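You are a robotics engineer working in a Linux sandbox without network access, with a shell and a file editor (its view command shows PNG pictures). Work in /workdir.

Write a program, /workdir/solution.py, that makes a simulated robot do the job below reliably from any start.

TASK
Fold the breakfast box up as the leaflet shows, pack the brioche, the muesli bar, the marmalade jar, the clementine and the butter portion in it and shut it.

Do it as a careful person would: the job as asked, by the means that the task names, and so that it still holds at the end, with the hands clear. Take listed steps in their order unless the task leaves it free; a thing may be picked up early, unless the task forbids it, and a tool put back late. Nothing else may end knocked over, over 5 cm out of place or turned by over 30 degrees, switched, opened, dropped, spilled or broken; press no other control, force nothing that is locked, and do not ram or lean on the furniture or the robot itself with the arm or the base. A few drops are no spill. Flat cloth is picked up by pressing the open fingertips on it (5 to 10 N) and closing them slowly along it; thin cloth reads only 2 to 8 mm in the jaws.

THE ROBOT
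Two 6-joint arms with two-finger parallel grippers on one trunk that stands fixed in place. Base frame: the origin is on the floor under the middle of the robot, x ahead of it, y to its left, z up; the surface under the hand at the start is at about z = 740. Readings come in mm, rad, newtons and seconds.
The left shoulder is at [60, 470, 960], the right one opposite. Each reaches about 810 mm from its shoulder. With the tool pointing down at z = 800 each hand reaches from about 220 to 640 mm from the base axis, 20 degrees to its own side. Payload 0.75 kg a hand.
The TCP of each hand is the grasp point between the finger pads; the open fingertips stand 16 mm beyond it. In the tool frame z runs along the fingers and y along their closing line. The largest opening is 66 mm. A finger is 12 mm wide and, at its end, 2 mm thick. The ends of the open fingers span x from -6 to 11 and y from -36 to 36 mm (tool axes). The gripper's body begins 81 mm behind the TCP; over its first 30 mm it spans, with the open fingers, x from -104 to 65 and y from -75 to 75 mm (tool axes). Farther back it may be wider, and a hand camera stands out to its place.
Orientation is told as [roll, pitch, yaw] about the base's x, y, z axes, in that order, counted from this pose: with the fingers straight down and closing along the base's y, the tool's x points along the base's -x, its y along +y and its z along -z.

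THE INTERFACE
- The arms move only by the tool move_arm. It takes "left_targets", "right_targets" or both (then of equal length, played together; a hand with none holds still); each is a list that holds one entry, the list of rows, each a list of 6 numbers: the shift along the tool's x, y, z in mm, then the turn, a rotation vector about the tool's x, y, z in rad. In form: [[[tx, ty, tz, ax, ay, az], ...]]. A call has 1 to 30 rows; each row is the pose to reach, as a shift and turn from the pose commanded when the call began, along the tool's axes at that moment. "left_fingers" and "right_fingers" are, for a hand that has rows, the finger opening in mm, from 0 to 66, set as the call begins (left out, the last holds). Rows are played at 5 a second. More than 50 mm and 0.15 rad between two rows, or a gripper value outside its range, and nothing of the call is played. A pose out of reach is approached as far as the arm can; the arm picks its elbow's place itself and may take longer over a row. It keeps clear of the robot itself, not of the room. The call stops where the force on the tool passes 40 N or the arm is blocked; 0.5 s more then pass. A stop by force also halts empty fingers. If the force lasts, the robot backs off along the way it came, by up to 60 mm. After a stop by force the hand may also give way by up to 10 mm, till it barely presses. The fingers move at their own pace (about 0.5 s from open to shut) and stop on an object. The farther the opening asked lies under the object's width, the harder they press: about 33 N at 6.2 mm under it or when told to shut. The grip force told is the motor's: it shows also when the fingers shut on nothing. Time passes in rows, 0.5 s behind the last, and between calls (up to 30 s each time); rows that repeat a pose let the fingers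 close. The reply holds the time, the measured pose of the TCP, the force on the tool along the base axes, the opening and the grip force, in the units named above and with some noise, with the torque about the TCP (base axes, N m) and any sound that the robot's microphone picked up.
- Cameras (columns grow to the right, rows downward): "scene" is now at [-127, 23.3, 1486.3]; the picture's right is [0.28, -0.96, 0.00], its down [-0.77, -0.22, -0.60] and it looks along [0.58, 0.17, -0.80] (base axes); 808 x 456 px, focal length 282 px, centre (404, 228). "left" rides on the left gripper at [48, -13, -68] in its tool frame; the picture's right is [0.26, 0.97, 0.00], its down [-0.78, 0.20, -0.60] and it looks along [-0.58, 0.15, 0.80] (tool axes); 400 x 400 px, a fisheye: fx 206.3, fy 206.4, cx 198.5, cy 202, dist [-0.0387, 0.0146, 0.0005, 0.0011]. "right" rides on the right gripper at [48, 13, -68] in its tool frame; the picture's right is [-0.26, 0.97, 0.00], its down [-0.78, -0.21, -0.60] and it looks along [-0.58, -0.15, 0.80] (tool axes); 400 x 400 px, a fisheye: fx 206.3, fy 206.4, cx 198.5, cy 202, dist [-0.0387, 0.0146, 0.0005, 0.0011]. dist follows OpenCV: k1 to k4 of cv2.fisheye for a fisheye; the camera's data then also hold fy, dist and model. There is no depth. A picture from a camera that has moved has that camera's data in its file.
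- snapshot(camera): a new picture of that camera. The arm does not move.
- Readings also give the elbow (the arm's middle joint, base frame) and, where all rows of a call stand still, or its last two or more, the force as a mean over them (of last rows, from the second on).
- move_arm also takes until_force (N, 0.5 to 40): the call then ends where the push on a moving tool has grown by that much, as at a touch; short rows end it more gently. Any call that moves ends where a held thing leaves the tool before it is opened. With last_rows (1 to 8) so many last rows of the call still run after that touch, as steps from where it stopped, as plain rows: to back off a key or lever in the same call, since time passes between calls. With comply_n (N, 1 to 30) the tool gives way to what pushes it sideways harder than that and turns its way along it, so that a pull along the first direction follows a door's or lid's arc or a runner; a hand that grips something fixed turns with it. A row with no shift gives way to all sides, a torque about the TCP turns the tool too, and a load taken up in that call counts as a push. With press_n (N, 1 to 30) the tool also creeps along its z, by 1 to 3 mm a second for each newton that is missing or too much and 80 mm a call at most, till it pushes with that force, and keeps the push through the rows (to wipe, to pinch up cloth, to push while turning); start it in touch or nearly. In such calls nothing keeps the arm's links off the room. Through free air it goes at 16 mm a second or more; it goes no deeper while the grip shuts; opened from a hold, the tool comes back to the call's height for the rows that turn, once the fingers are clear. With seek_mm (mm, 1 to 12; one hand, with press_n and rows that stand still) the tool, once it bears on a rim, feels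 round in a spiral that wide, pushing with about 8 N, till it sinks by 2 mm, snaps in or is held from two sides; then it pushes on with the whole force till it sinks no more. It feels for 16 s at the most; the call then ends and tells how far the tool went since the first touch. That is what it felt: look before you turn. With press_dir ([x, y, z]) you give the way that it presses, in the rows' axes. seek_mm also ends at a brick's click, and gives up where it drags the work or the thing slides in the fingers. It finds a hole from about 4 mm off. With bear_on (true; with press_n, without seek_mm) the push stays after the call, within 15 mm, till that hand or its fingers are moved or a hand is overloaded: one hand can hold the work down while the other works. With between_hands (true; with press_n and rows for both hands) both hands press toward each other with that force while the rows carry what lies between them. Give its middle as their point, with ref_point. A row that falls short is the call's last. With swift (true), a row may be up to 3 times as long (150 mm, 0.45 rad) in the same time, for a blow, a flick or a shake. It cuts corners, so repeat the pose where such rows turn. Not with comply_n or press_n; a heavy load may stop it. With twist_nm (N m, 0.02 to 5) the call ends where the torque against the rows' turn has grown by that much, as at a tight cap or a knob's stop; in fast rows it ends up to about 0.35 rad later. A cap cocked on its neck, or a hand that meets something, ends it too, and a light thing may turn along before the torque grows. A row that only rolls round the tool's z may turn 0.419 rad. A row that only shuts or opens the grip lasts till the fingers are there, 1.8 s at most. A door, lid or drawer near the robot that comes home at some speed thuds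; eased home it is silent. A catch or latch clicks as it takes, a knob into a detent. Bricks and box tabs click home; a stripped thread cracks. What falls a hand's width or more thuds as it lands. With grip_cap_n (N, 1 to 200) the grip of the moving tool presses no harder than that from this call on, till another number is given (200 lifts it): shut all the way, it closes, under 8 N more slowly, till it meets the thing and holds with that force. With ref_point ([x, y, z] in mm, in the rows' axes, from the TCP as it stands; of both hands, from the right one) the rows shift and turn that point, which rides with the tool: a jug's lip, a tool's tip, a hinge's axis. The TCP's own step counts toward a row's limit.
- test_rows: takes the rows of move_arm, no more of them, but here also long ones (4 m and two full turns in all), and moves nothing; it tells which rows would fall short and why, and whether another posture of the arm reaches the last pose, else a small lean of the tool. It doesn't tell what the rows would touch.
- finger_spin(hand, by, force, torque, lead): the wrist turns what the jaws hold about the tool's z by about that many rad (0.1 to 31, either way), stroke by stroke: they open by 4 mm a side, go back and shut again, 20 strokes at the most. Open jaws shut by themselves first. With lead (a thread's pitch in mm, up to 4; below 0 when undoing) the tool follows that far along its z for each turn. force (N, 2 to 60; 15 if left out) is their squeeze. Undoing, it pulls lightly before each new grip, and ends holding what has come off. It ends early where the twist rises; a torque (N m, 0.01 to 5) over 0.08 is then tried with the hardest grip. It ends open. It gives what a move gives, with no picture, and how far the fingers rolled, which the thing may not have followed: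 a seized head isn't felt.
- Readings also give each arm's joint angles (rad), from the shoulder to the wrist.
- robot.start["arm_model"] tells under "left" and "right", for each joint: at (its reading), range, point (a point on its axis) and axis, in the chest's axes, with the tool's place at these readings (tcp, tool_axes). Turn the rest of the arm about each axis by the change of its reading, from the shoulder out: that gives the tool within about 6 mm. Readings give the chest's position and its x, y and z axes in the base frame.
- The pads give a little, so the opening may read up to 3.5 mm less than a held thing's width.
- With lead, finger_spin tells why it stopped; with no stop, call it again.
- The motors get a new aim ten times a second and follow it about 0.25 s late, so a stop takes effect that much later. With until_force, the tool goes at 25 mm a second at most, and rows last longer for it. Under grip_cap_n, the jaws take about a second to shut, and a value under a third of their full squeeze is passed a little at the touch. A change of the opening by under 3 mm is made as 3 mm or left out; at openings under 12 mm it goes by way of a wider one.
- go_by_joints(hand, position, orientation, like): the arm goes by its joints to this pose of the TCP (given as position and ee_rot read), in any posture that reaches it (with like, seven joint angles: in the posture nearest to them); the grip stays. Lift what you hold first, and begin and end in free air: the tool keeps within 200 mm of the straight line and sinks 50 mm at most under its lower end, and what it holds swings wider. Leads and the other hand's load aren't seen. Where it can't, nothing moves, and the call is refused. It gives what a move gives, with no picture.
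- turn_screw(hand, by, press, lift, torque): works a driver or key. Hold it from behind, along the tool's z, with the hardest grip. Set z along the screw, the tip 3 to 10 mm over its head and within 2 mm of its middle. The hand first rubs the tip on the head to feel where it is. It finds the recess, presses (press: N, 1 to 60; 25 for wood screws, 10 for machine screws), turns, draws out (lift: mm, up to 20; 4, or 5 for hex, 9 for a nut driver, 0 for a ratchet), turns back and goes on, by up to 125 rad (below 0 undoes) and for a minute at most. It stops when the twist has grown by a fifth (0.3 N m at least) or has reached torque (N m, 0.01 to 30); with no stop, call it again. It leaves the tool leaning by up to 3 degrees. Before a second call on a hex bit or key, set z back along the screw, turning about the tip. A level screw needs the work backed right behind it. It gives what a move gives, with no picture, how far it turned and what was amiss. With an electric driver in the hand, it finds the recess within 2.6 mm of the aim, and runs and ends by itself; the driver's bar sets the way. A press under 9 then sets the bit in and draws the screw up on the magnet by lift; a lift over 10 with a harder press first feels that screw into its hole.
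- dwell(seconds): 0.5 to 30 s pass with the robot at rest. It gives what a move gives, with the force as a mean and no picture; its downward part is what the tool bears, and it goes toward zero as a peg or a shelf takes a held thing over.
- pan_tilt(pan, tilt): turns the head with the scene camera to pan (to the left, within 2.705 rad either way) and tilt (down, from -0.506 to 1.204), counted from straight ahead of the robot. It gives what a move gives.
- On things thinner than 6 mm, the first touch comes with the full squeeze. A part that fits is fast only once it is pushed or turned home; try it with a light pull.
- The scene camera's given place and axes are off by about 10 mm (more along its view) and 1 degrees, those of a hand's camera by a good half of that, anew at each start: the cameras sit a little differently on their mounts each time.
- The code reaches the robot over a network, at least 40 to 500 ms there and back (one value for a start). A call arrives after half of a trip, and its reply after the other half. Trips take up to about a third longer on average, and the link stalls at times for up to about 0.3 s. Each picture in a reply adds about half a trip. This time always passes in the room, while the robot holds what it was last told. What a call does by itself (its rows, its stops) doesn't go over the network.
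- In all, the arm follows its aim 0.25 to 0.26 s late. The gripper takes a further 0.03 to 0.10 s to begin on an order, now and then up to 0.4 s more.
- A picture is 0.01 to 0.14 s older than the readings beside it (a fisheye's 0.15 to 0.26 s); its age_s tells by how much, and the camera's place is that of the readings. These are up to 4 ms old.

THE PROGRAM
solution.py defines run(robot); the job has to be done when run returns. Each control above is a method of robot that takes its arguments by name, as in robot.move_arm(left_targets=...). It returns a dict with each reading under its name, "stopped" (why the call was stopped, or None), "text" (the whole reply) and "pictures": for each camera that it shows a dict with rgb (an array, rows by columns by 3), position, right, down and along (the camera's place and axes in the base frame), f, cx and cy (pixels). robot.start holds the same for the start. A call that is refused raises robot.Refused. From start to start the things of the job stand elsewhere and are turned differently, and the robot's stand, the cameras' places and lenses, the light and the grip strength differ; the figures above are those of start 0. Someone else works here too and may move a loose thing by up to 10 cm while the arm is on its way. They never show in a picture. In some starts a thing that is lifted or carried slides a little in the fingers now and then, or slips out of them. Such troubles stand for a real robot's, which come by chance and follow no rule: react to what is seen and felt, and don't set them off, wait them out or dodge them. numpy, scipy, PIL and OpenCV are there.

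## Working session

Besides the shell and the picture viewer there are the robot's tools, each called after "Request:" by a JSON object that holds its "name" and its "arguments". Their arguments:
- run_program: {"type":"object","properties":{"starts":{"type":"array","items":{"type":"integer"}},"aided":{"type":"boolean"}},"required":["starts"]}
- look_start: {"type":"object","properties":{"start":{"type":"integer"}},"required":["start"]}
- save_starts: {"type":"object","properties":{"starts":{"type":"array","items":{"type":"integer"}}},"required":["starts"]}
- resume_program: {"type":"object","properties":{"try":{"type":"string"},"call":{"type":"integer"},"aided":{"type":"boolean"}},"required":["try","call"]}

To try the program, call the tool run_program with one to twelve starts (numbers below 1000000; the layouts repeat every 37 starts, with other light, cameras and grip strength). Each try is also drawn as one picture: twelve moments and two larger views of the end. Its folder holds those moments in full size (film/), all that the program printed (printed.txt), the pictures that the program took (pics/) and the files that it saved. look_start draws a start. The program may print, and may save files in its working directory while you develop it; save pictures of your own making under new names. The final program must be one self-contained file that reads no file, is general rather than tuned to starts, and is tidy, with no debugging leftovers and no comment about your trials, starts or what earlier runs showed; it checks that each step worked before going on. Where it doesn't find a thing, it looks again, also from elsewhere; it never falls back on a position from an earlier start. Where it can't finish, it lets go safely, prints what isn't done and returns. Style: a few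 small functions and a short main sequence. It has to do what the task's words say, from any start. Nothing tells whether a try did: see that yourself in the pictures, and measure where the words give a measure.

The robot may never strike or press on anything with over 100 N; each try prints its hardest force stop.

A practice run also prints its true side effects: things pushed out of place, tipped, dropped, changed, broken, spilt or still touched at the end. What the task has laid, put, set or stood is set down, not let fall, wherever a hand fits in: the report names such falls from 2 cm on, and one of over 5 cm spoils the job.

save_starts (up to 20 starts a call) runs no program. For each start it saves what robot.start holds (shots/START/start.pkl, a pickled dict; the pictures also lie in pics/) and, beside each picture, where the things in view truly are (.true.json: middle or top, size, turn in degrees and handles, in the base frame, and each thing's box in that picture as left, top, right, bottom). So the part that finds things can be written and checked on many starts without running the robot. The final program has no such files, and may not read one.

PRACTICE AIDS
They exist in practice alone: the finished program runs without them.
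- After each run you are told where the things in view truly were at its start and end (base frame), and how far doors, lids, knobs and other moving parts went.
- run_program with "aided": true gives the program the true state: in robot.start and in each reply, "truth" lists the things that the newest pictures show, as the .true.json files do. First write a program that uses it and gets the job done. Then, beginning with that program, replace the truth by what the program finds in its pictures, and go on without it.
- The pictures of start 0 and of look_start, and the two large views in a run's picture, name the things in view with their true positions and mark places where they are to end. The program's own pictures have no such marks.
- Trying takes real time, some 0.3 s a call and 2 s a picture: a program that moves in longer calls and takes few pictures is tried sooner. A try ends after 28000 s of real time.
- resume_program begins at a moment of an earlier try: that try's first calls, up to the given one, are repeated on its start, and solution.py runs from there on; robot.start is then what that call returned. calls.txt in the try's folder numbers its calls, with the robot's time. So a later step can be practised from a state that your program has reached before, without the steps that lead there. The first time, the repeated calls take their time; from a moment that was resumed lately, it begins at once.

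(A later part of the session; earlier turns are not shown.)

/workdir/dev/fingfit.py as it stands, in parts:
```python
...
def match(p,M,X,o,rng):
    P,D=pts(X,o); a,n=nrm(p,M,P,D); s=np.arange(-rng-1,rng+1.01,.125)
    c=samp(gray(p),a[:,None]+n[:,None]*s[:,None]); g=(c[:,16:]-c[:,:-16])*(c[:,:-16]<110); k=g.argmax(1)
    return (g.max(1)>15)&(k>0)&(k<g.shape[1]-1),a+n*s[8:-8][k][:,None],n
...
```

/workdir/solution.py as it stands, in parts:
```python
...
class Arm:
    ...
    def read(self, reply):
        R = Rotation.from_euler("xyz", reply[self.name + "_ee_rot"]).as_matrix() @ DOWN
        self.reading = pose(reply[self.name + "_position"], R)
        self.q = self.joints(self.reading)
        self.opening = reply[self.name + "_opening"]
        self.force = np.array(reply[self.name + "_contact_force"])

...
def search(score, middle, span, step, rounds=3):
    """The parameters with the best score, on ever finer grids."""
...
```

View /tmp/o.png

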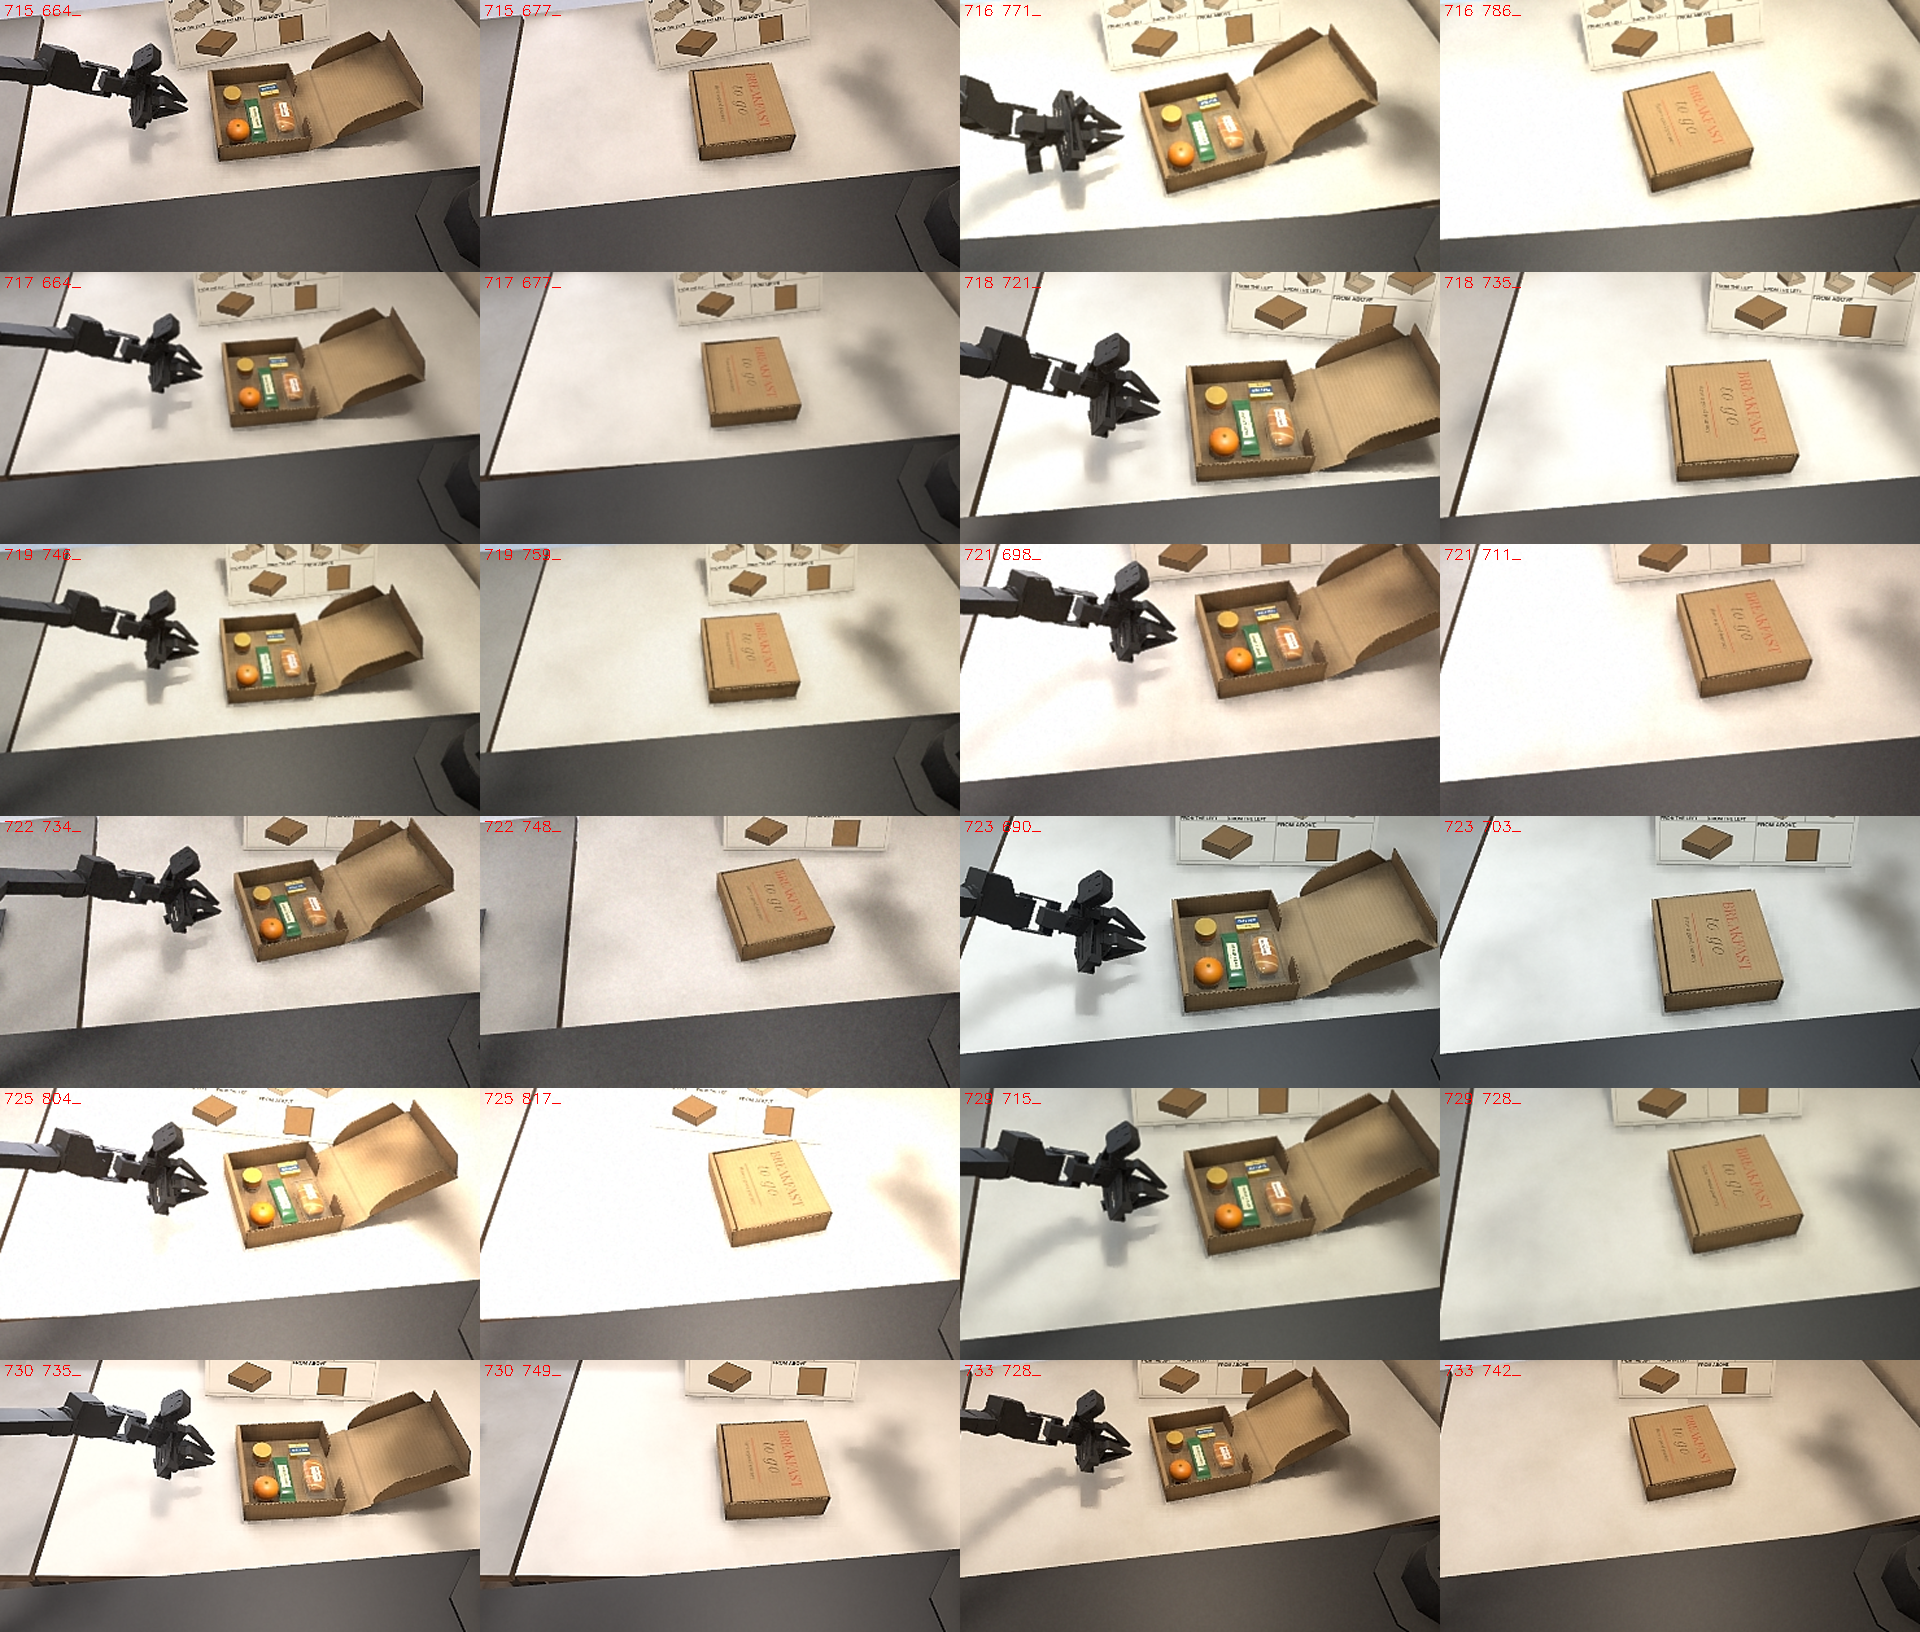

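```bash
cd /workdir; cat > /tmp/cut.py <<'E'
import glob, re, cv2, numpy as np
rows = []
for run, call in (('153_start3715', 504), ('153_start3725', 642)):
    L = [l.split() for l in open(f'runs/{run}/calls.txt') if re.match(r'\d+ ', l)]
    snaps = [int(l[0]) for l in L if l[3] == 'snapshot']
    fs = sorted((f for f in glob.glob(f'runs/{run}/pics/*.png') if '/000_' not in f), key=lambda f: int(f.split('/')[-1].split('_')[0]))
    i = sum(s < call for s in snaps); print(run, len(snaps), len(fs), [(snaps[k], fs[k].split('/')[-1]) for k in range(i - 3, i + 4)])
    before = [f for f in fs[:i] if 'scene' in f][-1]; hand = [f for f in fs[i:] if 'scene' not in f][0]; ims = []
    for f in (before, fs[i - 1], fs[i], hand):
        im = cv2.imread(f); im = cv2.resize(im[130:380, 200:500] if 'scene' in f else im, (420, 350), interpolation=cv2.INTER_CUBIC)
        cv2.putText(im, run[-4:] + ' ' + f.split('/')[-1], (3, 15), 0, .5, (0, 0, 255)); ims.append(im)
    rows.append(np.hstack(ims))
cv2.imwrite('/tmp/o.png', np.vstack(rows))
E
python /tmp/cut.py; python - <<'E'
import ast, re
s = open('/workdir/solution.py').read(); t = ast.parse(s)
names = [n.name for n in ast.walk(t) if isinstance(n, (ast.FunctionDef, ast.ClassDef))] + [x.id for n in t.body if isinstance(n, ast.Assign) for y in n.targets for x in ast.walk(y) if isinstance(x, ast.Name)]
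print('unused:', [n for n in names if len(re.findall(r'\b%s\b' % n, s)) < 2])
print('words:', [l.strip()[:120] for l in s.split('\n') if re.search(r'trial|debug|truth|pickle|imread|imwrite|\bopen\(|TODO|layout|earlier run', l)])
E
```

```text
153_start3715 165 165 [(496, '529_scene.png'), (497, '530_scene.png'), (500, '533_right.png'), (508, '541_scene.png'), (509, '542_scene.png'), (512, '545_right.png'), (520, '553_right.png')]
153_start3725 207 207 [(631, '661_scene.png'), (634, '664_left.png'), (638, '668_left.png'), (646, '676_scene.png'), (647, '677_scene.png'), (650, '680_left.png'), (655, '685_left.png')]
unused: ['run']
words: ['trials = middle + grid(*(np.arange(-n, n + 1) for n in np.round(span / step))) * step', 'scores = np.concatenate([score(part) for part in np.array_split(trials, len(trials) // 2000 + 1)])', 'middle, span, step = trials[scores.argmax()], np.minimum(span, step), step / 3']
```

View /tmp/o.png

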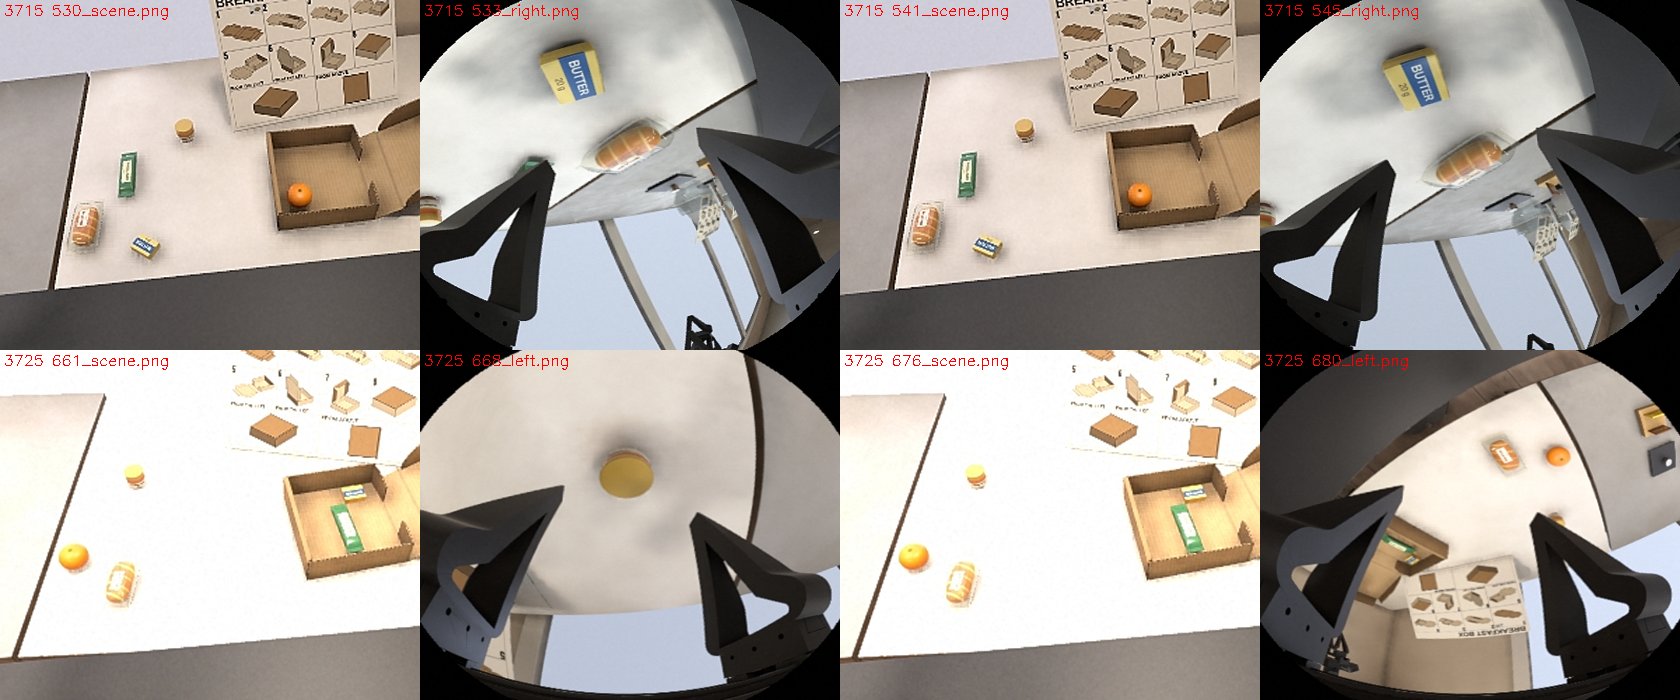

